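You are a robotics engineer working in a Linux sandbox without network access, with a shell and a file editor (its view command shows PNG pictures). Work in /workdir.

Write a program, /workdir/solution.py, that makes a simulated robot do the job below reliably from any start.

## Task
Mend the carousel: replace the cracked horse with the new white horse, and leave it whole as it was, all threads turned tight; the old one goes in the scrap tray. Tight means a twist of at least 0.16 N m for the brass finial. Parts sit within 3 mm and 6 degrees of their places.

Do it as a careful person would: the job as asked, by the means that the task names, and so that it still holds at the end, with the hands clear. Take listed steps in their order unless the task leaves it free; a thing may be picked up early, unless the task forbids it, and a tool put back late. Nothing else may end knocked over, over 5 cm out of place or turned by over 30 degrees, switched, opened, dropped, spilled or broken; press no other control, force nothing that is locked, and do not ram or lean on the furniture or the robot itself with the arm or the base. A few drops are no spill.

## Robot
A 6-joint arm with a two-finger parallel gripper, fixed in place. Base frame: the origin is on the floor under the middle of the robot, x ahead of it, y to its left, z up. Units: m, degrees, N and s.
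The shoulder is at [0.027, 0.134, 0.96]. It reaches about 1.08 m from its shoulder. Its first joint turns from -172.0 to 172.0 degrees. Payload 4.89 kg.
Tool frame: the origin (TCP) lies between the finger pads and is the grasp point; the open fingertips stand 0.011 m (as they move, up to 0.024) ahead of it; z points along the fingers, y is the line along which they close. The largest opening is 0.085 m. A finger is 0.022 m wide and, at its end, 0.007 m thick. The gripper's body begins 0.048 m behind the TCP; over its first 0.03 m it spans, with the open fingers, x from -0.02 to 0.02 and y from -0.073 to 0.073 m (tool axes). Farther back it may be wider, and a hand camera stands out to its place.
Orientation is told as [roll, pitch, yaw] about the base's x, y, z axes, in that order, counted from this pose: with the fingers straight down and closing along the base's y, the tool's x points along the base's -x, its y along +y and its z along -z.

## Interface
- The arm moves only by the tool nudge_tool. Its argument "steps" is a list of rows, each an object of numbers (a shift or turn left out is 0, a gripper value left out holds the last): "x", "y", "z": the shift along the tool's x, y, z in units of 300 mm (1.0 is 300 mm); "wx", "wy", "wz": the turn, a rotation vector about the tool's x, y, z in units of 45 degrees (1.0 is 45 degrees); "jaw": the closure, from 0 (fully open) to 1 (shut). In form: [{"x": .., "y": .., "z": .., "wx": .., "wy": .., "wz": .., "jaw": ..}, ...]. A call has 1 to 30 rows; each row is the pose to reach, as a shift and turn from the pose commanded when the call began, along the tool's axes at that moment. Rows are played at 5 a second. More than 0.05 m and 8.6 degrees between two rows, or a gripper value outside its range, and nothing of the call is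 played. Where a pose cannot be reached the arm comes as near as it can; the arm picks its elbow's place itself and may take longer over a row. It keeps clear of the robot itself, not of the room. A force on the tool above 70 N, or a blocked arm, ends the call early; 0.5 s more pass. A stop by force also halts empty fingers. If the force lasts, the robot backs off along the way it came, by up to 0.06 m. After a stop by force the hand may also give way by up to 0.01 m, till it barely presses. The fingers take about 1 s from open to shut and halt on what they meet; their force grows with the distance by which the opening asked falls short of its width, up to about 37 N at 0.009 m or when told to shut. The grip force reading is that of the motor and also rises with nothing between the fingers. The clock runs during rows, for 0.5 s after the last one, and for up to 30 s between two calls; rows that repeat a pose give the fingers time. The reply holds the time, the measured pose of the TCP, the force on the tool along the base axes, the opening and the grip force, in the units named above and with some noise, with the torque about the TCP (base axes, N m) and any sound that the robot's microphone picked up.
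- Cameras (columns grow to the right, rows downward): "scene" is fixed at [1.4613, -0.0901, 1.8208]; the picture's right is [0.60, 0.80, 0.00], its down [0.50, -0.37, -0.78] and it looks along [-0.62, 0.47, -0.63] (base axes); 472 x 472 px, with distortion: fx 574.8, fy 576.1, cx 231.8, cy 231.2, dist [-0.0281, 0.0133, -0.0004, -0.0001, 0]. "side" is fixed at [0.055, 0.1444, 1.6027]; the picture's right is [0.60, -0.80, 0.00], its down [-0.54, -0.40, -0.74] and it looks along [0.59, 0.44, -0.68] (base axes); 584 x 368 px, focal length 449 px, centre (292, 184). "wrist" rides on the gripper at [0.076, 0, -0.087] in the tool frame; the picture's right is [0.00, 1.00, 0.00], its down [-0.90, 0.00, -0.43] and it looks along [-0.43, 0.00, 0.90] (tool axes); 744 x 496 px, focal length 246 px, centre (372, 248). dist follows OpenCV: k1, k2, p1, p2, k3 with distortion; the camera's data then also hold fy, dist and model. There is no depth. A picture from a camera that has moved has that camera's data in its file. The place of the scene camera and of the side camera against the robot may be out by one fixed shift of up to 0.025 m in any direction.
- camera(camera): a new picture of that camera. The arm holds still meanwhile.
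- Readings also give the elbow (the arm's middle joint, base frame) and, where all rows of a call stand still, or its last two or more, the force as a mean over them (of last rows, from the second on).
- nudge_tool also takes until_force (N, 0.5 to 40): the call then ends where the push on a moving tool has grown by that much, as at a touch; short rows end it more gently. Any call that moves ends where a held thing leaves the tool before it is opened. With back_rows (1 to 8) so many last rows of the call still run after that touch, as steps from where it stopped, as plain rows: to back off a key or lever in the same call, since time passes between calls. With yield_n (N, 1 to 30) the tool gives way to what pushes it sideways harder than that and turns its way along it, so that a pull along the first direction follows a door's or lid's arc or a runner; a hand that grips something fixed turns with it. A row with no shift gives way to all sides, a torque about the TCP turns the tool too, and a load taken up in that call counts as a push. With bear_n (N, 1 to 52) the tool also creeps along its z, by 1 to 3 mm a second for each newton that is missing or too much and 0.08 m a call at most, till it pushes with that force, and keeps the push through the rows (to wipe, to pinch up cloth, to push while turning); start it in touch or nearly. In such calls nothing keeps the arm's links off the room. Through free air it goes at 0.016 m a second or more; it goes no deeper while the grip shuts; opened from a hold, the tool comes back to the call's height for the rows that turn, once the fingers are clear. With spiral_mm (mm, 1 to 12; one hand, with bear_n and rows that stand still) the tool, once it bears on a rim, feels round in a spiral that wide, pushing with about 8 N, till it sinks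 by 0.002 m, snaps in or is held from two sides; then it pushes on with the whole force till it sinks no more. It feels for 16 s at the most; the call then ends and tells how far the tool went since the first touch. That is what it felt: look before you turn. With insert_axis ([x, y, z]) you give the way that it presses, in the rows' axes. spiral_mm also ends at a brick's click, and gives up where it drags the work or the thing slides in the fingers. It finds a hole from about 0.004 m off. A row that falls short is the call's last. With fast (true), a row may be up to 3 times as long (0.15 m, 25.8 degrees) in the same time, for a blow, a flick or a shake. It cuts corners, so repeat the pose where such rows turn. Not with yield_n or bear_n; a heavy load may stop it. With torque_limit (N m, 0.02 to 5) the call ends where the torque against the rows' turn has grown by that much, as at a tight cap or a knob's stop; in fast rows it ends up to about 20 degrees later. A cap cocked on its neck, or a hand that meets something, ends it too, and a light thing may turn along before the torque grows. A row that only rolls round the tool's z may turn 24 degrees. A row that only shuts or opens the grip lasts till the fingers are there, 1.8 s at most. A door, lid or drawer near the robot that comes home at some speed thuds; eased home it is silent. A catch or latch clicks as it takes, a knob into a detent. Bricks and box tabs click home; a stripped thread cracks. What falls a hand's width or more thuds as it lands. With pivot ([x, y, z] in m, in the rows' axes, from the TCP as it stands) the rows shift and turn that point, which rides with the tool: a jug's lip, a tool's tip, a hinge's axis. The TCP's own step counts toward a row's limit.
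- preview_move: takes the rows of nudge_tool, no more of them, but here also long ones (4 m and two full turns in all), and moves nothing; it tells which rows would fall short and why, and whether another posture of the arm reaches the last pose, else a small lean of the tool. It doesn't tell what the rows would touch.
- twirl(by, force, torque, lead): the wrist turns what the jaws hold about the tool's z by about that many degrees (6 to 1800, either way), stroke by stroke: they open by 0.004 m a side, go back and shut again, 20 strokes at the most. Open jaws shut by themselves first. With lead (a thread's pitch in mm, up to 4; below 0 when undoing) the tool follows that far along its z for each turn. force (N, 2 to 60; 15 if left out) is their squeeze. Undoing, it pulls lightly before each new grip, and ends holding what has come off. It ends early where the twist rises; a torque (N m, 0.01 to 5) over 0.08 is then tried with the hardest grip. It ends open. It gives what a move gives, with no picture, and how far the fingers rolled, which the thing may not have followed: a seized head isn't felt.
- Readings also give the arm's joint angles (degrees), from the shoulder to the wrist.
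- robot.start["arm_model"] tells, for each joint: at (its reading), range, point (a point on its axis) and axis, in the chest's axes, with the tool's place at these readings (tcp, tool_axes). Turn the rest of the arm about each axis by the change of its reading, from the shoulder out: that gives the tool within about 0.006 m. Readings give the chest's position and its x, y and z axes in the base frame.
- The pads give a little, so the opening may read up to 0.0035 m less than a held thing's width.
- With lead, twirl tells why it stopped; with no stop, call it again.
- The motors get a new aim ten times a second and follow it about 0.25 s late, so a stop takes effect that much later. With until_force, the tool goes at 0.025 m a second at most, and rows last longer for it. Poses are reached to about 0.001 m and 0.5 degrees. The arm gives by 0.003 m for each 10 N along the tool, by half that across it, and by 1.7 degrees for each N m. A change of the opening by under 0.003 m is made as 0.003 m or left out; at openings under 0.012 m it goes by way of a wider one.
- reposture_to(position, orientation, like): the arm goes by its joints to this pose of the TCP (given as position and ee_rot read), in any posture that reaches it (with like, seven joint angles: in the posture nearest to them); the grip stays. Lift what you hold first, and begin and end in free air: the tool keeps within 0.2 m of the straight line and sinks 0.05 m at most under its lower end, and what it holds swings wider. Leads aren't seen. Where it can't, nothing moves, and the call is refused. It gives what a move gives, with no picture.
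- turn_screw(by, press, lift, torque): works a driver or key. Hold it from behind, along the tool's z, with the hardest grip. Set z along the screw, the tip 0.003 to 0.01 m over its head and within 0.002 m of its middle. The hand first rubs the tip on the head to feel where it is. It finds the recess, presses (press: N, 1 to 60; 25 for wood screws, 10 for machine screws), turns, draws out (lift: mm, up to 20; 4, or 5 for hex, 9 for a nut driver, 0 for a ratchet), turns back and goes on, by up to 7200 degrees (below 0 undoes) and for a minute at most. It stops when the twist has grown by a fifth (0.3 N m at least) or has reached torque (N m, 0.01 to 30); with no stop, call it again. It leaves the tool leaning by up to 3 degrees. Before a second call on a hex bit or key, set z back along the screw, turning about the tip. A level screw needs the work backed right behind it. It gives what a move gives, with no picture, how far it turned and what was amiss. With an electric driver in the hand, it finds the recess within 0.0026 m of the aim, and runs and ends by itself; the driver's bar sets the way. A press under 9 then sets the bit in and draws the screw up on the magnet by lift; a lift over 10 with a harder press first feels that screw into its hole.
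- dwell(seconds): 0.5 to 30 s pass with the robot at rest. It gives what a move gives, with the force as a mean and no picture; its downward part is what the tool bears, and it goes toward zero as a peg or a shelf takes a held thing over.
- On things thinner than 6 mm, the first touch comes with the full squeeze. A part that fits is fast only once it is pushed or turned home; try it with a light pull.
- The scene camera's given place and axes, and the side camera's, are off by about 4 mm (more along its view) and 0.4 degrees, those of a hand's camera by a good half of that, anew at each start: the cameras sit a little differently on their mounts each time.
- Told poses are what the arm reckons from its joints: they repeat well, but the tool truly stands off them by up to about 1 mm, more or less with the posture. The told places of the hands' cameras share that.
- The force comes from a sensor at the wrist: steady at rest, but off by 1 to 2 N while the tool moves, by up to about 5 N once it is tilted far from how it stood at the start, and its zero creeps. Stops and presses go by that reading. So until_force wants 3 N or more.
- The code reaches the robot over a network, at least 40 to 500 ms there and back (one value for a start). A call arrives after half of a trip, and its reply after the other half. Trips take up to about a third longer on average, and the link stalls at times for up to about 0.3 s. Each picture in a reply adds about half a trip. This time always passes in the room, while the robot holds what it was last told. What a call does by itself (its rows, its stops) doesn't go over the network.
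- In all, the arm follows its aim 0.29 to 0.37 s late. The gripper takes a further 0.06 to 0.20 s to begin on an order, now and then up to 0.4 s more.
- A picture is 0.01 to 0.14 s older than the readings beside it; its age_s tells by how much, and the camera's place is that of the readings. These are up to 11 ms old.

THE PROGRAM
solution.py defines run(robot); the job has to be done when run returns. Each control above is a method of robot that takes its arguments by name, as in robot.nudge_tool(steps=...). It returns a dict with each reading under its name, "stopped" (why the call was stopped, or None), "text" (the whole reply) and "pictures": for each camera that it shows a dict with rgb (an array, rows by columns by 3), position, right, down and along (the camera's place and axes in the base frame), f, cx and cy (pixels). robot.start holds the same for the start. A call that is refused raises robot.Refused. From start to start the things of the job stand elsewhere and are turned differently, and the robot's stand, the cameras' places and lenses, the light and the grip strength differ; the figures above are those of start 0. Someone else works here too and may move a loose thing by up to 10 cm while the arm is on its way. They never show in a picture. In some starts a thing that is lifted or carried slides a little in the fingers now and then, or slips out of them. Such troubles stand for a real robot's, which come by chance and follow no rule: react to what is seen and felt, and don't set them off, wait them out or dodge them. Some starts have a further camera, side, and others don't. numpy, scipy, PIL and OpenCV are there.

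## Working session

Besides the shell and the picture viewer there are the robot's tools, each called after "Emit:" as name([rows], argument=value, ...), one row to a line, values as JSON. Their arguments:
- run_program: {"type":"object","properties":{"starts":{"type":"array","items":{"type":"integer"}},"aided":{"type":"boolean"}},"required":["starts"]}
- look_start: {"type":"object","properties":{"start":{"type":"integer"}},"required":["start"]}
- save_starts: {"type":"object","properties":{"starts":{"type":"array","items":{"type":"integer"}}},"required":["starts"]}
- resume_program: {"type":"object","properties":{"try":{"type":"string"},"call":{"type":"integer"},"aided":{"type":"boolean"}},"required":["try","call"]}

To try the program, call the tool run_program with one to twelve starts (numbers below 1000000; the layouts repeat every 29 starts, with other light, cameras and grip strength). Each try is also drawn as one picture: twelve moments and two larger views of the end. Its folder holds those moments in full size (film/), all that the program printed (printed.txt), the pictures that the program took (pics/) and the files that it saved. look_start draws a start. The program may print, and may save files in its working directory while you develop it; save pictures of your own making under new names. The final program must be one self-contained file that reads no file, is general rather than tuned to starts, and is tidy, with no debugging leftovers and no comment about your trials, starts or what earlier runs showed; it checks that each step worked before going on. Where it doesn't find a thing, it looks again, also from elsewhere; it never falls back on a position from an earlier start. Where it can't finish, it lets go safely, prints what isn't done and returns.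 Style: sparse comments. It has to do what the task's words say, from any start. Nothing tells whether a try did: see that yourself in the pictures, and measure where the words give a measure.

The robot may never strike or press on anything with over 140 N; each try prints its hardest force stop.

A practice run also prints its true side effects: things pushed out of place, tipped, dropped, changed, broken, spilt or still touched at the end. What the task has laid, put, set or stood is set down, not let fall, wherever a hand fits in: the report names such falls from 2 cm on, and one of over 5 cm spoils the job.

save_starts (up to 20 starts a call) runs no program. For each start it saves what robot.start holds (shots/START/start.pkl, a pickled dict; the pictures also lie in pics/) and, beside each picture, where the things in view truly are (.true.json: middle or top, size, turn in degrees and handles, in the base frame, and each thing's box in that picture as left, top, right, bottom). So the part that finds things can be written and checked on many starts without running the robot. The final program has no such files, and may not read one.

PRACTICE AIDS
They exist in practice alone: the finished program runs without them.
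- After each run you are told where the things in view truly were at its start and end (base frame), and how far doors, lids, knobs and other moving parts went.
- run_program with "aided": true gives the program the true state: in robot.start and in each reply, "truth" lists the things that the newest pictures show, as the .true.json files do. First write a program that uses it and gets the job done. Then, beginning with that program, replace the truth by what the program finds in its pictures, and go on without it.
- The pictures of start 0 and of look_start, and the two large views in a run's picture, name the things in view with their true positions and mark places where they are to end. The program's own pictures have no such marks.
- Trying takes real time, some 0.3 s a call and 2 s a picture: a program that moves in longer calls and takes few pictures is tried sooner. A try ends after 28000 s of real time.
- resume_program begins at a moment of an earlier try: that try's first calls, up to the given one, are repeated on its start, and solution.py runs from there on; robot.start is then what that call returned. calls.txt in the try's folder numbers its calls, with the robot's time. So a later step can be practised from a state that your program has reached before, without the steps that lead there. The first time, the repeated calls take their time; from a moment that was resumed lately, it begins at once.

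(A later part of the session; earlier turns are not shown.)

```bash
cd /workdir; for r in 026_start45 028_start80 053_start5037 052_start5024; do echo == $r; grep -E "canopy\.(take_canopy\.(grip\.(touch|jaws)|go)|carry\.go|lay\.carry)|HAND canopy" runs/$r/printed.txt | sed 's/; the commanded.*//' | cut -c1-200 | head -11; done; echo; grep -h "Could not.*left the tool" runs/*/printed.txt | grep -v injected | sed 's/; the comm.*//; s/: the held.*//' | sort | uniq -c
```

```text
== 026_start45
  #87 144.8 remove_canopy.take_canopy.grip.touch [0.6131, 0.5999, 0.9985] [-0.2, -15.1, 47.4] F[0.8, 0.0, -1.7] T0.06 w0.0451 g0 q6 -10  
  #88 146.1 remove_canopy.take_canopy.grip.jaws [0.6131, 0.5998, 0.9986] [-0.2, -15.1, 47.4] F[0.6, 0.37, -1.76] T0.06 w0.0291 g39 q6 -10  
  #89 148.6 remove_canopy.take_canopy.go [0.613, 0.5998, 1.0709] [-0.2, -15.1, 47.4] F[-0.3, -0.5, -3.1] T0.01 w0.0291 g39 q6 -10  
HAND canopy [ 617.   604.1 1005.1] yaw -26.3 lean 0.0 sup 0.75 moved [-0.  -0.3 -0.6]  TRUE [0.617, 0.605, 1.033] yaw 4.0 tilt 0 z [1.006, 1.061]
  #91 153.3 remove_canopy.lay.carry.go [0.5476, 0.789, 0.891] [0.0, -15.2, 58.1] F[0.48, 0.3, -3.43] T0.05 w0.0291 g39 q6 -8  
HAND canopy [550.9 794.4 825.3] yaw -15.7 lean 0.2 sup 0.74 moved [0.3 0.3 0.1]  TRUE [0.551, 0.795, 0.854] yaw 14.0 tilt 0 z [0.826, 0.882]
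  #152 254.6 close_canopy.take_canopy.grip.touch [0.5488, 0.7894, 0.8649] [0.1, -15.1, 58.3] F[-0.2, 0.1, -0.3] T0.03 w0.0448 g0 q6 -9  
  #153 256.1 close_canopy.take_canopy.grip.jaws [0.5488, 0.7893, 0.8651] [0.1, -15.1, 58.3] F[-0.07, 0.06, -0.52] T0.03 w0.0291 g39 q6 -9  
  #154 257.9 close_canopy.take_canopy.go [0.5485, 0.7893, 0.8847] [0.1, -15.1, 58.3] F[1.1, -0.4, -2.2] T0.05 w0.0000 g10 q6 -9 stopped in row 4: the held thing left the tool 
  #171 300.7 close_canopy.take_canopy.grip.touch [0.5462, 0.7912, 0.8649] [0.2, -15.2, 58.3] F[0.5, 0.3, -1.6] T0.07 w0.0451 g0 q6 -8  
  #172 302.0 close_canopy.take_canopy.grip.jaws [0.5465, 0.7912, 0.8647] [0.2, -14.7, 58.3] F[0.35, 0.52, -1.72] T0.06 w0.0288 g39 q6 -8  
== 028_start80
  #81 155.4 remove_canopy.take_canopy.grip.touch [0.6089, 0.6287, 1.0] [-0.2, -15.1, 49.0] F[-0.5, -0.1, 0.4] T-0.04 w0.0449 g0 q6 -10  
  #82 156.9 remove_canopy.take_canopy.grip.jaws [0.609, 0.6285, 1.0002] [0.1, -15.1, 48.9] F[-0.31, 0.04, -0.15] T-0.06 w0.0299 g31 q6 -10  
  #83 159.6 remove_canopy.take_canopy.go [0.6089, 0.6287, 1.0714] [0.1, -15.0, 48.9] F[0.0, -0.4, -2.4] T0.01 w0.0299 g31 q6 -10  
HAND canopy [ 613.2  633.7 1005.9] yaw -7.2 lean 0.1 sup 0.81 moved [-0.1  0.2  0.4]  TRUE [0.614, 0.634, 1.033] yaw -37.0 tilt 0 z [1.005, 1.06]
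  #85 164.7 remove_canopy.lay.carry.go [0.4564, 0.7425, 0.8908] [0.1, -14.9, 61.8] F[0.06, -0.06, -1.43] T0.01 w0.0299 g30 q6 -10  
HAND canopy [459.5 748.3 825.3] yaw 5.7 lean 0.1 sup 0.80 moved [0.1 0.1 0. ]  TRUE [0.46, 0.749, 0.852] yaw -24.0 tilt 0 z [0.824, 0.88]
  #153 294.6 close_canopy.take_canopy.grip.touch [0.4551, 0.7436, 0.866] [-0.1, -15.0, 62.3] F[0.1, 0.2, -0.2] T-0.02 w0.0449 g0 q6 -10  
  #157 300.1 close_canopy.take_canopy.grip.jaws [0.4561, 0.743, 0.8661] [0.0, -15.0, 62.0] F[-0.55, 0.36, 0.44] T-0.03 w0.0299 g31 q6 -10  
  #158 301.8 close_canopy.take_canopy.go [0.4568, 0.7437, 0.8855] [0.2, -14.9, 62.0] F[-0.3, 0.0, -1.9] T-0.03 w0.0299 g31 q6 -10  
HAND canopy [459.3 749.2 820. ] yaw 5.7 lean 0.4 sup 0.81 moved [ 0.3 -0.2 -0. ]  TRUE [0.459, 0.75, 0.847] yaw -24.0 tilt 0 z [0.819, 0.875]
  #160 304.4 close_canopy.carry.go [0.4887, 0.719, 0.9792] [0.2, -14.7, 59.3] F[-0.3, 0.2, 0.4] T-0.04 w0.0000 g20 q6 -10 stopped in row 6: the held thing left the tool 
== 053_start5037
  #84 144.0 remove_canopy.take_canopy.grip.touch [0.3928, 0.754, 1.0001] [0.0, -15.2, 66.1] F[-0.2, 0.2, 0.2] T0.02 w0.0451 g0 q6 -10  
  #85 145.6 remove_canopy.take_canopy.grip.jaws [0.3929, 0.7541, 1.0002] [0.0, -14.8, 66.1] F[-0.48, -0.11, 0.49] T0.00 w0.0300 g39 q6 -10  
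  #86 148.1 remove_canopy.take_canopy.go [0.3927, 0.7541, 1.0715] [0.0, -14.7, 66.1] F[-0.3, 0.4, -1.9] T-0.01 w0.0300 g39 q6 -10  
HAND canopy [ 395.   759.3 1006.1] yaw -22.9 lean 0.2 sup 0.78 moved [-0.2 -0.   0.4]  TRUE [0.395, 0.759, 1.033] yaw 7.0 tilt 0 z [1.005, 1.061]
INJECT canopy row 11 of 18 remove_canopy.lay.carry.go [0.2463, 0.8344, 0.9616] 1
  #89 153.4 remove_canopy.lay.carry.go [0.2464, 0.8344, 0.9616] [0.0, -14.7, 77.4] F[0.05, 0.15, 0.21] T0.03 w0.0000 g28 q6 -9 injected: the held thing left the tool 
  #159 284.6 close_canopy.take_canopy.grip.touch [0.2639, 0.8266, 0.8663] [-0.1, -14.8, 76.2] F[-0.5, -0.1, 0.2] T-0.01 w0.0451 g0 q6 -9  
  #160 286.2 close_canopy.take_canopy.grip.jaws [0.2639, 0.8265, 0.8663] [-0.1, -14.8, 76.2] F[-0.62, -0.27, 0.27] T-0.02 w0.0300 g39 q6 -10  
  #161 287.7 close_canopy.take_canopy.go [0.2639, 0.8265, 0.8861] [-0.1, -14.7, 76.2] F[-0.5, -0.1, -1.8] T-0.04 w0.0300 g39 q6 -9  
HAND canopy [265.6 832.9 820.6] yaw -12.7 lean 0.5 sup 0.77 moved [0.2 0.2 0.1]  TRUE [0.265, 0.833, 0.847] yaw 18.0 tilt 0 z [0.82, 0.875]
  #163 292.3 close_canopy.carry.go [0.3937, 0.7526, 1.0736] [0.4, -14.4, 65.9] F[-0.8, -0.06, -1.49] T-0.04 w0.0300 g39 q6 -10  
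== 052_start5024
  #86 159.2 remove_canopy.take_canopy.grip.touch [0.5857, 0.5959, 0.9999] [-0.1, -15.1, 48.7] F[-0.2, -0.4, 0.6] T0.02 w0.0448 g0 q6 -10  
  #87 160.7 remove_canopy.take_canopy.grip.jaws [0.5856, 0.5959, 1.0] [-0.1, -15.1, 48.7] F[-0.08, -0.42, 0.43] T0.05 w0.0295 g36 q6 -10  
  #88 163.3 remove_canopy.take_canopy.go [0.5861, 0.5957, 1.0718] [-0.1, -15.0, 48.7] F[0.0, -0.2, -2.3] T-0.01 w0.0295 g36 q6 -10  
HAND canopy [ 590.2  600.  1006.7] yaw -21.6 lean 0.1 sup 0.74 moved [-0.3 -0.5  0.6]  TRUE [0.59, 0.6, 1.034] yaw 8.0 tilt 0 z [1.006, 1.061]
  #90 168.4 remove_canopy.lay.carry.go [0.5221, 0.7709, 0.8905] [0.0, -14.9, 58.9] F[0.15, -0.18, -2.09] T0.03 w0.0295 g36 q6 -9  
HAND canopy [525.1 775.9 825.7] yaw -11.3 lean 0.2 sup 0.74 moved [-0.1  0.1  0.4]  TRUE [0.525, 0.775, 0.852] yaw 19.0 tilt 0 z [0.825, 0.88]
  #170 307.3 close_canopy.take_canopy.grip.touch [0.5217, 0.7713, 0.866] [0.0, -14.8, 59.0] F[-0.5, -0.3, -0.3] T0.01 w0.0452 g0 q6 -9  
  #171 308.9 close_canopy.take_canopy.grip.jaws [0.5217, 0.7712, 0.8659] [0.0, -14.8, 59.0] F[-0.48, -0.23, -0.37] T0.00 w0.0295 g36 q6 -9  
  #172 310.5 close_canopy.take_canopy.go [0.5215, 0.7711, 0.8857] [0.0, -14.8, 59.0] F[-0.4, -0.6, -2.4] T0.00 w0.0295 g36 q6 -9  
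HAND canopy [524.6 775.9 820.5] yaw -11.5 lean 0.1 sup 0.70 moved [ 0.1 -0.2 -0.1]  TRUE [0.525, 0.775, 0.847] yaw 18.0 tilt 0 z [0.82, 0.875]
  #174 315.7 close_canopy.carry.go [0.5857, 0.5956, 1.073] [0.2, -15.0, 49.0] F[-0.08, -0.6, -2.22] T0.02 w0.0292 g36 q6 -11  

      1 Could not fit the new horse: stopped in row 1
      1 Could not fit the new horse: stopped in row 10
      1 Could not fit the new horse: stopped in row 13
      1 Could not fit the new horse: stopped in row 14
      1 Could not fit the new horse: stopped in row 19
      1 Could not fit the new horse: stopped in row 22
      1 Could not fit the new horse: stopped in row 3
      2 Could not fit the new horse: stopped in row 4
      2 Could not fit the new horse: stopped in row 5
      1 Could not fit the new horse: stopped in row 6
      1 Could not fit the new horse: stopped in row 7
      2 Could not fit the new horse: stopped in row 8
      1 Could not fit the new horse: stopped in row 9
      1 Could not lay the cracked horse in the tray: stopped in row 3
      1 Could not lay the cracked horse in the tray: stopped in row 5
      1 Could not lay the cracked horse in the tray: stopped in row 6
      1 Could not lay the cracked horse in the tray: stopped in row 8
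      1 Could not lay the cracked horse in the tray: stopped in row 9
      1 Could not put the canopy back: stopped in row 10
      2 Could not put the canopy back: stopped in row 12
     10 Could not put the canopy back: stopped in row 4
      2 Could not put the canopy back: stopped in row 6
      2 Could not put the canopy back: stopped in row 7
      1 Could not screw the finial tight: stopped in row 11
      1 Could not screw the finial tight: stopped in row 12
      7 Could not screw the finial tight: stopped in row 4
      1 Could not screw the finial tight: stopped in row 5
      1 Could not screw the finial tight: stopped in row 6
      1 Could not screw the finial tight: stopped in row 7
      1 Could not screw the finial tight: stopped in row 8
      2 Could not screw the finial tight: stopped in row 9
      1 Could not stand the finial up: stopped in row 4
      1 Could not take the finial off: stopped in row 12
      1 Could not take the finial off: stopped in row 15
      1 Could not take the finial off: stopped in row 18
      1 Could not take the finial off: stopped in row 21
      2 Could not take the finial off: stopped in row 5
      3 Could not take the finial off: stopped in row 6
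      1 Could not take the finial off: stopped in row 8
```

```bash
cd /workdir; cmp solution.py dev/final_054.py && echo same; head -16 solution.py; grep -n -i "open(\|pickle\|truth\|debug\|trial\|start [0-9]\|TODO\|print(" solution.py; awk 'length>120' solution.py | wc -l; grep -c "#" solution.py; grep -n "^ *# [^-]" solution.py
```

```text
same
"""Mend the carousel: swap the cracked horse for the new one and close it up again.

Every part is located by fitting a small 3D edge model to pictures of the hand camera.
Each step is checked by sight or touch and repeated if it did not work.
"""
from contextlib import suppress
from copy import copy
from itertools import product, takewhile

import cv2
import numpy as np
from scipy.spatial.transform import Rotation

MM = 0.001
EX, EY, EZ = np.eye(3)

748:        votes *= room.open() * np.exp(-2 * chart.distance(near))
1036:    def open(self):
1988:            print(f'Could not {task}: {trouble}.')
1999:    print('Not done: ' + '; '.join(undone) + '.' if undone else 'The carousel is mended.')
0
24
184:# A model maps the eye (in the part's frame) to rows of: point, tangent, outward direction and
185:# the colour channel that falls on the way out (zero: any change of colour).
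443:# Balls (x, y, z, radius) that outline a part.
607:# Marks are points of a part, listed by the stain that the pictures must show there.
608:# Those tagged 1 show only from above, and those tagged -1 only from below.
936:# Obstacles are clouds of points, each the top of something that stands on the sideboard.
1757:        # As it was if the arm can do that; else turned on by whole stripes.
```

Emit:
run_program(starts=[6024,6025,6026,6027,6028,7001,7006,7011,7016,7021,7026,7031])

```text
start 6024: the program ran to its end; ended at 468 s after 258 calls; force stops 0; side effects: none; picture: runs/056_start6024/film.png
truly, at the start (base frame, m): carousel base middle [0.514, 0.625, 0.899], turned 42.0 degrees; white horse middle [0.742, 0.531, 0.855], turned -29.0 degrees; white horse middle [0.55, 0.66, 0.891], turned 132.0 degrees; white horse middle [0.479, 0.662, 0.891], turned -138.0 degrees; white horse middle [0.477, 0.591, 0.891], turned -48.0 degrees; striped canopy middle [0.514, 0.625, 0.961], turned 42.0 degrees; brass finial middle [0.514, 0.625, 1.004], turned 42.0 degrees; cracked horse middle [0.548, 0.589, 0.891], turned 42.0 degrees; scrap tray top [0.305, 0.565, 0.804], turned 0.0 degrees
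truly, at the end (base frame, m): carousel base middle [0.514, 0.624, 0.899], turned 41.0 degrees; white horse middle [0.548, 0.586, 0.891], turned 40.0 degrees; white horse middle [0.551, 0.657, 0.891], turned 131.0 degrees; white horse middle [0.481, 0.661, 0.891], turned -139.0 degrees; white horse middle [0.477, 0.59, 0.891], turned -49.0 degrees; striped canopy middle [0.514, 0.623, 0.961], turned 41.0 degrees; brass finial middle [0.514, 0.624, 1.004], turned 82.0 degrees; cracked horse middle [0.301, 0.556, 0.811], turned -36.0 degrees; scrap tray top [0.305, 0.564, 0.804], turned 0.0 degrees; scrap tray middle [0.305, 0.564, 0.817], turned 0.0 degrees
truly, parts that move: top wrapping sideboard drawer slides from 0 (shut) to 308 (open) mm: 0 at the start, 0 to 0 on the way, 0 at the end; middle wrapping sideboard drawer slides from 0 (shut) to 308 (open) mm: 0 at the start, 0 to 0 on the way, 0 at the end
The carousel is mended.

start 6025: the program ran to its end; ended at 458 s after 247 calls; force stops 0; side effects: none; picture: runs/056_start6025/film.png
truly, at the start (base frame, m): carousel base middle [0.614, 0.634, 0.899], turned -37.0 degrees; white horse middle [0.81, 0.533, 0.855], turned 18.0 degrees; white horse middle [0.654, 0.604, 0.891], turned 53.0 degrees; white horse middle [0.643, 0.674, 0.891], turned 143.0 degrees; white horse middle [0.574, 0.663, 0.891], turned -127.0 degrees; striped canopy middle [0.614, 0.634, 0.961], turned -37.0 degrees; brass finial middle [0.614, 0.634, 1.004], turned -37.0 degrees; cracked horse middle [0.584, 0.593, 0.891], turned -37.0 degrees; scrap tray top [0.405, 0.565, 0.804], turned 0.0 degrees
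truly, at the end (base frame, m): carousel base middle [0.614, 0.635, 0.899], turned -38.0 degrees; white horse middle [0.584, 0.594, 0.891], turned -38.0 degrees; white horse middle [0.654, 0.605, 0.891], turned 52.0 degrees; white horse middle [0.644, 0.675, 0.891], turned 142.0 degrees; white horse middle [0.574, 0.665, 0.891], turned -128.0 degrees; striped canopy middle [0.615, 0.635, 0.961], turned -38.0 degrees; brass finial middle [0.614, 0.635, 1.004], turned -6.0 degrees; cracked horse middle [0.401, 0.557, 0.811], turned -37.0 degrees; scrap tray top [0.405, 0.565, 0.804], turned 0.0 degrees; scrap tray middle [0.405, 0.565, 0.817], turned 0.0 degrees
truly, parts that move: top wrapping sideboard drawer slides from 0 (shut) to 308 (open) mm: 0 at the start, 0 to 0 on the way, 0 at the end; middle wrapping sideboard drawer slides from 0 (shut) to 308 (open) mm: 0 at the start, 0 to 0 on the way, 0 at the end
The carousel is mended.

start 6026: the program ran to its end; ended at 487 s after 258 calls; force stops 0; side effects: none; picture: runs/056_start6026/film.png
truly, at the start (base frame, m): carousel base middle [0.561, 0.657, 0.899], turned -5.0 degrees; white horse middle [0.697, 0.507, 0.855], turned -10.0 degrees; white horse middle [0.611, 0.654, 0.891], turned 85.0 degrees; white horse middle [0.564, 0.707, 0.891], turned 175.0 degrees; white horse middle [0.511, 0.661, 0.891], turned -95.0 degrees; striped canopy middle [0.561, 0.657, 0.961], turned -5.0 degrees; brass finial middle [0.561, 0.657, 1.004], turned -5.0 degrees; cracked horse middle [0.557, 0.607, 0.891], turned -5.0 degrees; scrap tray top [0.355, 0.565, 0.804], turned 0.0 degrees
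truly, at the end (base frame, m): carousel base middle [0.561, 0.657, 0.899], turned -5.0 degrees; white horse middle [0.557, 0.607, 0.891], turned -5.0 degrees; white horse middle [0.61, 0.654, 0.891], turned 85.0 degrees; white horse middle [0.564, 0.707, 0.891], turned 175.0 degrees; white horse middle [0.511, 0.661, 0.891], turned -95.0 degrees; striped canopy middle [0.561, 0.658, 0.961], turned -5.0 degrees; brass finial middle [0.561, 0.657, 1.004], turned 28.0 degrees; cracked horse middle [0.353, 0.556, 0.811], turned -24.0 degrees; scrap tray top [0.355, 0.565, 0.804], turned 0.0 degrees; scrap tray middle [0.355, 0.565, 0.817], turned 0.0 degrees; wooden block middle [0.696, 0.507, 0.808], turned -10.0 degrees
truly, parts that move: top wrapping sideboard drawer slides from 0 (shut) to 308 (open) mm: 0 at the start, 0 to 0 on the way, 0 at the end; middle wrapping sideboard drawer slides from 0 (shut) to 308 (open) mm: 0 at the start, 0 to 0 on the way, 0 at the end
The carousel is mended.

start 6027: the program ran to its end; ended at 490 s after 287 calls; force stops 0; side effects: none; picture: runs/056_start6027/film.png
truly, at the start (base frame, m): carousel base middle [0.6, 0.625, 0.899], turned 6.0 degrees; white horse middle [0.797, 0.559, 0.855], turned 28.0 degrees; white horse middle [0.649, 0.631, 0.891], turned 96.0 degrees; white horse middle [0.593, 0.675, 0.891], turned -174.0 degrees; white horse middle [0.55, 0.619, 0.891], turned -84.0 degrees; striped canopy middle [0.6, 0.625, 0.961], turned 6.0 degrees; brass finial middle [0.6, 0.625, 1.004], turned 6.0 degrees; cracked horse middle [0.606, 0.575, 0.891], turned 6.0 degrees; scrap tray top [0.405, 0.615, 0.804], turned 0.0 degrees; tissue box middle [0.149, 0.679, 0.836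], turned 18.0 degrees
truly, at the end (base frame, m): carousel base middle [0.597, 0.625, 0.899], turned 9.0 degrees; white horse middle [0.606, 0.576, 0.891], turned 9.0 degrees; white horse middle [0.646, 0.634, 0.891], turned 99.0 degrees; white horse middle [0.588, 0.674, 0.891], turned -171.0 degrees; white horse middle [0.548, 0.616, 0.891], turned -81.0 degrees; striped canopy middle [0.538, 0.8, 0.827], turned -31.0 degrees; brass finial middle [0.415, 0.754, 0.815], turned 74.0 degrees; cracked horse middle [0.397, 0.619, 0.811], turned -112.0 degrees; scrap tray top [0.405, 0.615, 0.804], turned 0.0 degrees; scrap tray middle [0.405, 0.615, 0.817], turned 0.0 degrees
truly, parts that move: top wrapping sideboard drawer slides from 0 (shut) to 308 (open) mm: 0 at the start, 0 to 0 on the way, 0 at the end; middle wrapping sideboard drawer slides from 0 (shut) to 308 (open) mm: 0 at the start, 0 to 0 on the way, 0 at the end
Could not put the canopy back: the canopy has shifted in the fingers.
Could not put the canopy back: the canopy has shifted in the fingers.
Could not put the canopy back: the canopy has shifted in the fingers.
Could not put the canopy back: the canopy has shifted in the fingers.
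Could not put the canopy back: the canopy has shifted in the fingers.
Could not put the canopy back: the canopy has shifted in the fingers.
Could not put the canopy back: the canopy has shifted in the fingers.
Could not put the canopy back: the canopy has shifted in the fingers.
Not done: put the canopy back; screw the finial tight.

start 6028: the program ran to its end; ended at 522 s after 298 calls; force stops 0; side effects: none; picture: runs/056_start6028/film.png
truly, at the start (base frame, m): carousel base middle [0.516, 0.598, 0.899], turned 42.0 degrees; white horse middle [0.703, 0.55, 0.855], turned -8.0 degrees; white horse middle [0.482, 0.635, 0.891], turned -138.0 degrees; white horse middle [0.48, 0.564, 0.891], turned -48.0 degrees; striped canopy middle [0.516, 0.598, 0.961], turned 42.0 degrees; brass finial middle [0.516, 0.598, 1.004], turned 42.0 degrees; cracked horse middle [0.55, 0.562, 0.891], turned 42.0 degrees; scrap tray top [0.305, 0.565, 0.804], turned 0.0 degrees
truly, at the end (base frame, m): carousel base middle [0.516, 0.598, 0.899], turned 42.0 degrees; white horse middle [0.55, 0.562, 0.891], turned 42.0 degrees; white horse middle [0.482, 0.635, 0.891], turned -138.0 degrees; white horse middle [0.48, 0.564, 0.891], turned -48.0 degrees; striped canopy middle [0.516, 0.598, 0.961], turned 42.0 degrees; brass finial middle [0.516, 0.598, 1.004], turned 127.0 degrees; cracked horse middle [0.301, 0.557, 0.811], turned -38.0 degrees; scrap tray top [0.305, 0.565, 0.804], turned 0.0 degrees; scrap tray middle [0.305, 0.565, 0.817], turned 0.0 degrees; wooden block middle [0.702, 0.551, 0.808], turned -8.0 degrees
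truly, parts that move: top wrapping sideboard drawer slides from 0 (shut) to 308 (open) mm: 0 at the start, 0 to 0 on the way, 0 at the end; middle wrapping sideboard drawer slides from 0 (shut) to 308 (open) mm: 0 at the start, 0 to 0 on the way, 0 at the end
Could not screw the finial tight: the finial stands in an awkward place.
The carousel is mended.

start 7001: the program ran to its end; ended at 480 s after 257 calls; force stops 0; side effects: none; picture: runs/056_start7001/film.png
truly, at the start (base frame, m): carousel base middle [0.475, 0.643, 0.899], turned 13.0 degrees; white horse middle [0.677, 0.521, 0.855], turned 18.0 degrees; white horse middle [0.524, 0.655, 0.891], turned 103.0 degrees; white horse middle [0.463, 0.692, 0.891], turned -167.0 degrees; white horse middle [0.426, 0.631, 0.891], turned -77.0 degrees; striped canopy middle [0.475, 0.643, 0.961], turned 13.0 degrees; brass finial middle [0.475, 0.643, 1.004], turned 13.0 degrees; cracked horse middle [0.487, 0.595, 0.891], turned 13.0 degrees; scrap tray top [0.255, 0.565, 0.804], turned 0.0 degrees; scrap tray middle [0.255, 0.565, 0.817], turned 0.0 degrees
truly, at the end (base frame, m): carousel base middle [0.476, 0.643, 0.899], turned 13.0 degrees; white horse middle [0.488, 0.594, 0.891], turned 12.0 degrees; white horse middle [0.524, 0.655, 0.891], turned 103.0 degrees; white horse middle [0.464, 0.692, 0.891], turned -167.0 degrees; white horse middle [0.427, 0.631, 0.891], turned -77.0 degrees; striped canopy middle [0.476, 0.643, 0.961], turned 13.0 degrees; brass finial middle [0.476, 0.643, 1.004], turned 113.0 degrees; cracked horse middle [0.251, 0.559, 0.811], turned -26.0 degrees; scrap tray top [0.255, 0.565, 0.804], turned 0.0 degrees; scrap tray middle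 [0.255, 0.565, 0.817], turned 0.0 degrees; wooden block middle [0.676, 0.52, 0.808], turned 18.0 degrees
truly, parts that move: top wrapping sideboard drawer slides from 0 (shut) to 308 (open) mm: 0 at the start, 0 to 0 on the way, 0 at the end; middle wrapping sideboard drawer slides from 0 (shut) to 308 (open) mm: 0 at the start, 0 to 0 on the way, 0 at the end
The carousel is mended.

start 7006: the program ran to its end; ended at 501 s after 267 calls; force stops 0; side effects: none; picture: runs/056_start7006/film.png
truly, at the start (base frame, m): carousel base middle [0.462, 0.596, 0.899], turned -19.0 degrees; white horse middle [0.704, 0.581, 0.855], turned -3.0 degrees; white horse middle [0.509, 0.581, 0.891], turned 71.0 degrees; white horse middle [0.478, 0.644, 0.891], turned 161.0 degrees; white horse middle [0.414, 0.612, 0.891], turned -109.0 degrees; striped canopy middle [0.462, 0.596, 0.961], turned -19.0 degrees; brass finial middle [0.462, 0.596, 1.004], turned -19.0 degrees; cracked horse middle [0.446, 0.549, 0.891], turned -19.0 degrees; scrap tray top [0.255, 0.615, 0.804], turned 0.0 degrees; scrap tray middle [0.255, 0.615, 0.817], turned 0.0 degrees
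truly, at the end (base frame, m): carousel base middle [0.462, 0.597, 0.899], turned -20.0 degrees; white horse middle [0.446, 0.549, 0.891], turned -19.0 degrees; white horse middle [0.509, 0.581, 0.891], turned 70.0 degrees; white horse middle [0.478, 0.644, 0.891], turned 160.0 degrees; white horse middle [0.414, 0.612, 0.891], turned -110.0 degrees; striped canopy middle [0.462, 0.597, 0.961], turned -20.0 degrees; brass finial middle [0.462, 0.597, 1.004], turned 63.0 degrees; cracked horse middle [0.253, 0.609, 0.811], turned -39.0 degrees; scrap tray top [0.255, 0.615, 0.804], turned 0.0 degrees; scrap tray middle [0.255, 0.615, 0.817], turned 0.0 degrees
truly, parts that move: top wrapping sideboard drawer slides from 0 (shut) to 308 (open) mm: 0 at the start, 0 to 0 on the way, 0 at the end; middle wrapping sideboard drawer slides from 0 (shut) to 308 (open) mm: 0 at the start, 0 to 0 on the way, 0 at the end
Could not screw the finial tight: stopped in row 4: the held thing left the tool; the commanded pose is now the measured one.
The carousel is mended.

start 7011: the program ran to its end; ended at 488 s after 248 calls; force stops 0; side effects: none; picture: runs/056_start7011/film.png
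truly, at the start (base frame, m): carousel base middle [0.614, 0.634, 0.899], turned -37.0 degrees; white horse middle [0.81, 0.533, 0.855], turned 18.0 degrees; white horse middle [0.654, 0.604, 0.891], turned 53.0 degrees; white horse middle [0.643, 0.674, 0.891], turned 143.0 degrees; white horse middle [0.574, 0.663, 0.891], turned -127.0 degrees; striped canopy middle [0.614, 0.634, 0.961], turned -37.0 degrees; brass finial middle [0.614, 0.634, 1.004], turned -37.0 degrees; cracked horse middle [0.584, 0.593, 0.891], turned -37.0 degrees; scrap tray top [0.405, 0.565, 0.804], turned 0.0 degrees; tissue box middle [0.149, 0.629, 0.836], turned 18.0 degrees; scrap tray middle [0.405, 0.565, 0.817], turned 0.0 degrees
truly, at the end (base frame, m): carousel base middle [0.614, 0.634, 0.899], turned -37.0 degrees; white horse middle [0.584, 0.593, 0.891], turned -38.0 degrees; white horse middle [0.654, 0.605, 0.891], turned 53.0 degrees; white horse middle [0.643, 0.674, 0.891], turned 143.0 degrees; white horse middle [0.573, 0.663, 0.891], turned -127.0 degrees; striped canopy middle [0.613, 0.634, 0.961], turned -37.0 degrees; brass finial middle [0.614, 0.634, 1.004], turned -2.0 degrees; cracked horse middle [0.401, 0.558, 0.811], turned -36.0 degrees; scrap tray top [0.405, 0.564, 0.804], turned 0.0 degrees; scrap tray middle [0.405, 0.564, 0.817], turned 0.0 degrees
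truly, parts that move: top wrapping sideboard drawer slides from 0 (shut) to 308 (open) mm: 0 at the start, 0 to 0 on the way, 0 at the end; middle wrapping sideboard drawer slides from 0 (shut) to 308 (open) mm: 0 at the start, 0 to 0 on the way, 0 at the end
The carousel is mended.

start 7016: the program ran to its end; ended at 448 s after 262 calls; force stops 0; side effects: none; picture: runs/056_start7016/film.png
truly, at the start (base frame, m): carousel base middle [0.464, 0.634, 0.899], turned 19.0 degrees; white horse middle [0.651, 0.534, 0.855], turned -2.0 degrees; white horse middle [0.511, 0.651, 0.891], turned 109.0 degrees; white horse middle [0.447, 0.681, 0.891], turned -161.0 degrees; white horse middle [0.417, 0.616, 0.891], turned -71.0 degrees; striped canopy middle [0.464, 0.634, 0.961], turned 19.0 degrees; brass finial middle [0.464, 0.634, 1.004], turned 19.0 degrees; cracked horse middle [0.481, 0.587, 0.891], turned 19.0 degrees; scrap tray top [0.255, 0.615, 0.804], turned 0.0 degrees
truly, at the end (base frame, m): carousel base middle [0.465, 0.633, 0.899], turned 19.0 degrees; white horse middle [0.482, 0.586, 0.891], turned 19.0 degrees; white horse middle [0.512, 0.65, 0.891], turned 109.0 degrees; white horse middle [0.448, 0.68, 0.891], turned -161.0 degrees; white horse middle [0.418, 0.616, 0.891], turned -71.0 degrees; striped canopy middle [0.465, 0.633, 0.961], turned 19.0 degrees; brass finial middle [0.465, 0.633, 1.004], turned 87.0 degrees; cracked horse middle [0.255, 0.606, 0.811], turned -19.0 degrees; scrap tray top [0.255, 0.615, 0.804], turned 0.0 degrees; scrap tray middle [0.255, 0.615, 0.817], turned 0.0 degrees; wooden block middle [0.65, 0.534, 0.808], turned -2.0 degrees
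truly, parts that move: top wrapping sideboard drawer slides from 0 (shut) to 308 (open) mm: 0 at the start, 0 to 0 on the way, 0 at the end
The carousel is mended.

start 7021: the program ran to its end; ended at 430 s after 242 calls; force stops 0; side effects: none; picture: runs/056_start7021/film.png
truly, at the start (base frame, m): carousel base middle [0.535, 0.653, 0.899], turned -1.0 degrees; white horse middle [0.747, 0.613, 0.855], turned -30.0 degrees; white horse middle [0.585, 0.653, 0.891], turned 89.0 degrees; white horse middle [0.535, 0.703, 0.891], turned 179.0 degrees; white horse middle [0.485, 0.653, 0.891], turned -91.0 degrees; striped canopy middle [0.535, 0.653, 0.961], turned -1.0 degrees; brass finial middle [0.535, 0.653, 1.004], turned -1.0 degrees; cracked horse middle [0.535, 0.603, 0.891], turned -1.0 degrees; scrap tray top [0.305, 0.665, 0.804], turned 0.0 degrees
truly, at the end (base frame, m): carousel base middle [0.535, 0.653, 0.899], turned -1.0 degrees; white horse middle [0.535, 0.603, 0.891], turned -2.0 degrees; white horse middle [0.585, 0.653, 0.891], turned 89.0 degrees; white horse middle [0.535, 0.703, 0.891], turned 179.0 degrees; striped canopy middle [0.535, 0.652, 0.961], turned -1.0 degrees; brass finial middle [0.535, 0.653, 1.004], turned 66.0 degrees; cracked horse middle [0.299, 0.667, 0.811], turned -121.0 degrees; scrap tray top [0.305, 0.665, 0.804], turned 0.0 degrees; scrap tray middle [0.305, 0.665, 0.817], turned 0.0 degrees
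truly, parts that move: top wrapping sideboard drawer slides from 0 (shut) to 308 (open) mm: 0 at the start, 0 to 0 on the way, 0 at the end; middle wrapping sideboard drawer slides from 0 (shut) to 308 (open) mm: 0 at the start, 0 to 0 on the way, 0 at the end
The carousel is mended.

start 7026: the program ran to its end; ended at 480 s after 260 calls; force stops 0; side effects: none; picture: runs/056_start7026/film.png
truly, at the start (base frame, m): carousel base middle [0.514, 0.636, 0.899], turned -19.0 degrees; white horse middle [0.69, 0.474, 0.855], turned -3.0 degrees; white horse middle [0.561, 0.621, 0.891], turned 71.0 degrees; white horse middle [0.528, 0.684, 0.891], turned 161.0 degrees; white horse middle [0.466, 0.651, 0.891], turned -109.0 degrees; striped canopy middle [0.514, 0.636, 0.961], turned -19.0 degrees; brass finial middle [0.514, 0.636, 1.004], turned -19.0 degrees; cracked horse middle [0.499, 0.589, 0.891], turned -19.0 degrees; scrap tray top [0.305, 0.515, 0.804], turned 0.0 degrees; tissue box middle [0.049, 0.579, 0.836], turned 18.0 degrees
truly, at the end (base frame, m): carousel base middle [0.513, 0.636, 0.899], turned -19.0 degrees; white horse middle [0.498, 0.588, 0.891], turned -19.0 degrees; white horse middle [0.561, 0.621, 0.891], turned 71.0 degrees; white horse middle [0.529, 0.684, 0.891], turned 161.0 degrees; striped canopy middle [0.514, 0.635, 0.961], turned -92.0 degrees; brass finial middle [0.513, 0.636, 1.004], turned 5.0 degrees; cracked horse middle [0.305, 0.507, 0.811], turned -18.0 degrees; scrap tray top [0.305, 0.514, 0.804], turned 0.0 degrees; scrap tray middle [0.305, 0.514, 0.817], turned 0.0 degrees; wooden block middle [0.689, 0.474, 0.808], turned -3.0 degrees
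truly, parts that move: top wrapping sideboard drawer slides from 0 (shut) to 308 (open) mm: 0 at the start, 0 to 0 on the way, 0 at the end
Could not screw the finial tight: stopped in row 4: the held thing left the tool; the commanded pose is now the measured one.
The carousel is mended.

start 7031: the program ran to its end; ended at 657 s after 365 calls; force stops 0; side effects: none; picture: runs/056_start7031/film.png
truly, at the start (base frame, m): carousel base middle [0.448, 0.727, 0.899], turned -7.0 degrees; white horse middle [0.651, 0.511, 0.855], turned -18.0 degrees; white horse middle [0.498, 0.721, 0.891], turned 83.0 degrees; white horse middle [0.399, 0.732, 0.891], turned -97.0 degrees; striped canopy middle [0.448, 0.727, 0.961], turned -7.0 degrees; brass finial middle [0.448, 0.727, 1.004], turned -7.0 degrees; cracked horse middle [0.443, 0.677, 0.891], turned -7.0 degrees; scrap tray top [0.255, 0.565, 0.804], turned 0.0 degrees
truly, at the end (base frame, m): carousel base middle [0.448, 0.727, 0.899], turned -7.0 degrees; white horse middle [0.443, 0.677, 0.891], turned -8.0 degrees; white horse middle [0.498, 0.721, 0.891], turned 83.0 degrees; white horse middle [0.398, 0.732, 0.891], turned -97.0 degrees; striped canopy middle [0.448, 0.727, 0.961], turned -7.0 degrees; brass finial middle [0.448, 0.727, 1.004], turned 27.0 degrees; cracked horse middle [0.252, 0.56, 0.811], turned -5.0 degrees; scrap tray top [0.255, 0.565, 0.804], turned 0.0 degrees; scrap tray middle [0.255, 0.565, 0.817], turned 0.0 degrees
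truly, parts that move: top wrapping sideboard drawer slides from 0 (shut) to 308 (open) mm: 0 at the start, 0 to 0 on the way, 0 at the end; left wrapping sideboard door turns from 0 (shut) to 108 (open) degrees: 0 at the start, 0 to 0 on the way, 0 at the end
Could not fit the new horse: stopped in row 9: the held thing left the tool; the commanded pose is now the measured one.
Could not put the canopy back: stopped in row 6: the held thing left the tool; the commanded pose is now the measured one.
The carousel is mended.
```

```bash
cd /workdir && cmp solution.py dev/final_054.py && echo same && wc -l solution.py src/*.py && cat runs/056_start6027/printed.txt | head -50
```

```text
same
  1999 solution.py
    15 src/p0_head.py
   284 src/p1_geom.py
   479 src/p2_parts.py
   154 src/p3_arm.py
   128 src/p4_room.py
   426 src/p5_job.py
   513 src/p6_steps.py
  3998 total
Could not put the canopy back: the canopy has shifted in the fingers.
Could not put the canopy back: the canopy has shifted in the fingers.
Could not put the canopy back: the canopy has shifted in the fingers.
Could not put the canopy back: the canopy has shifted in the fingers.
Could not put the canopy back: the canopy has shifted in the fingers.
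Could not put the canopy back: the canopy has shifted in the fingers.
Could not put the canopy back: the canopy has shifted in the fingers.
Could not put the canopy back: the canopy has shifted in the fingers.
Not done: put the canopy back; screw the finial tight.
```

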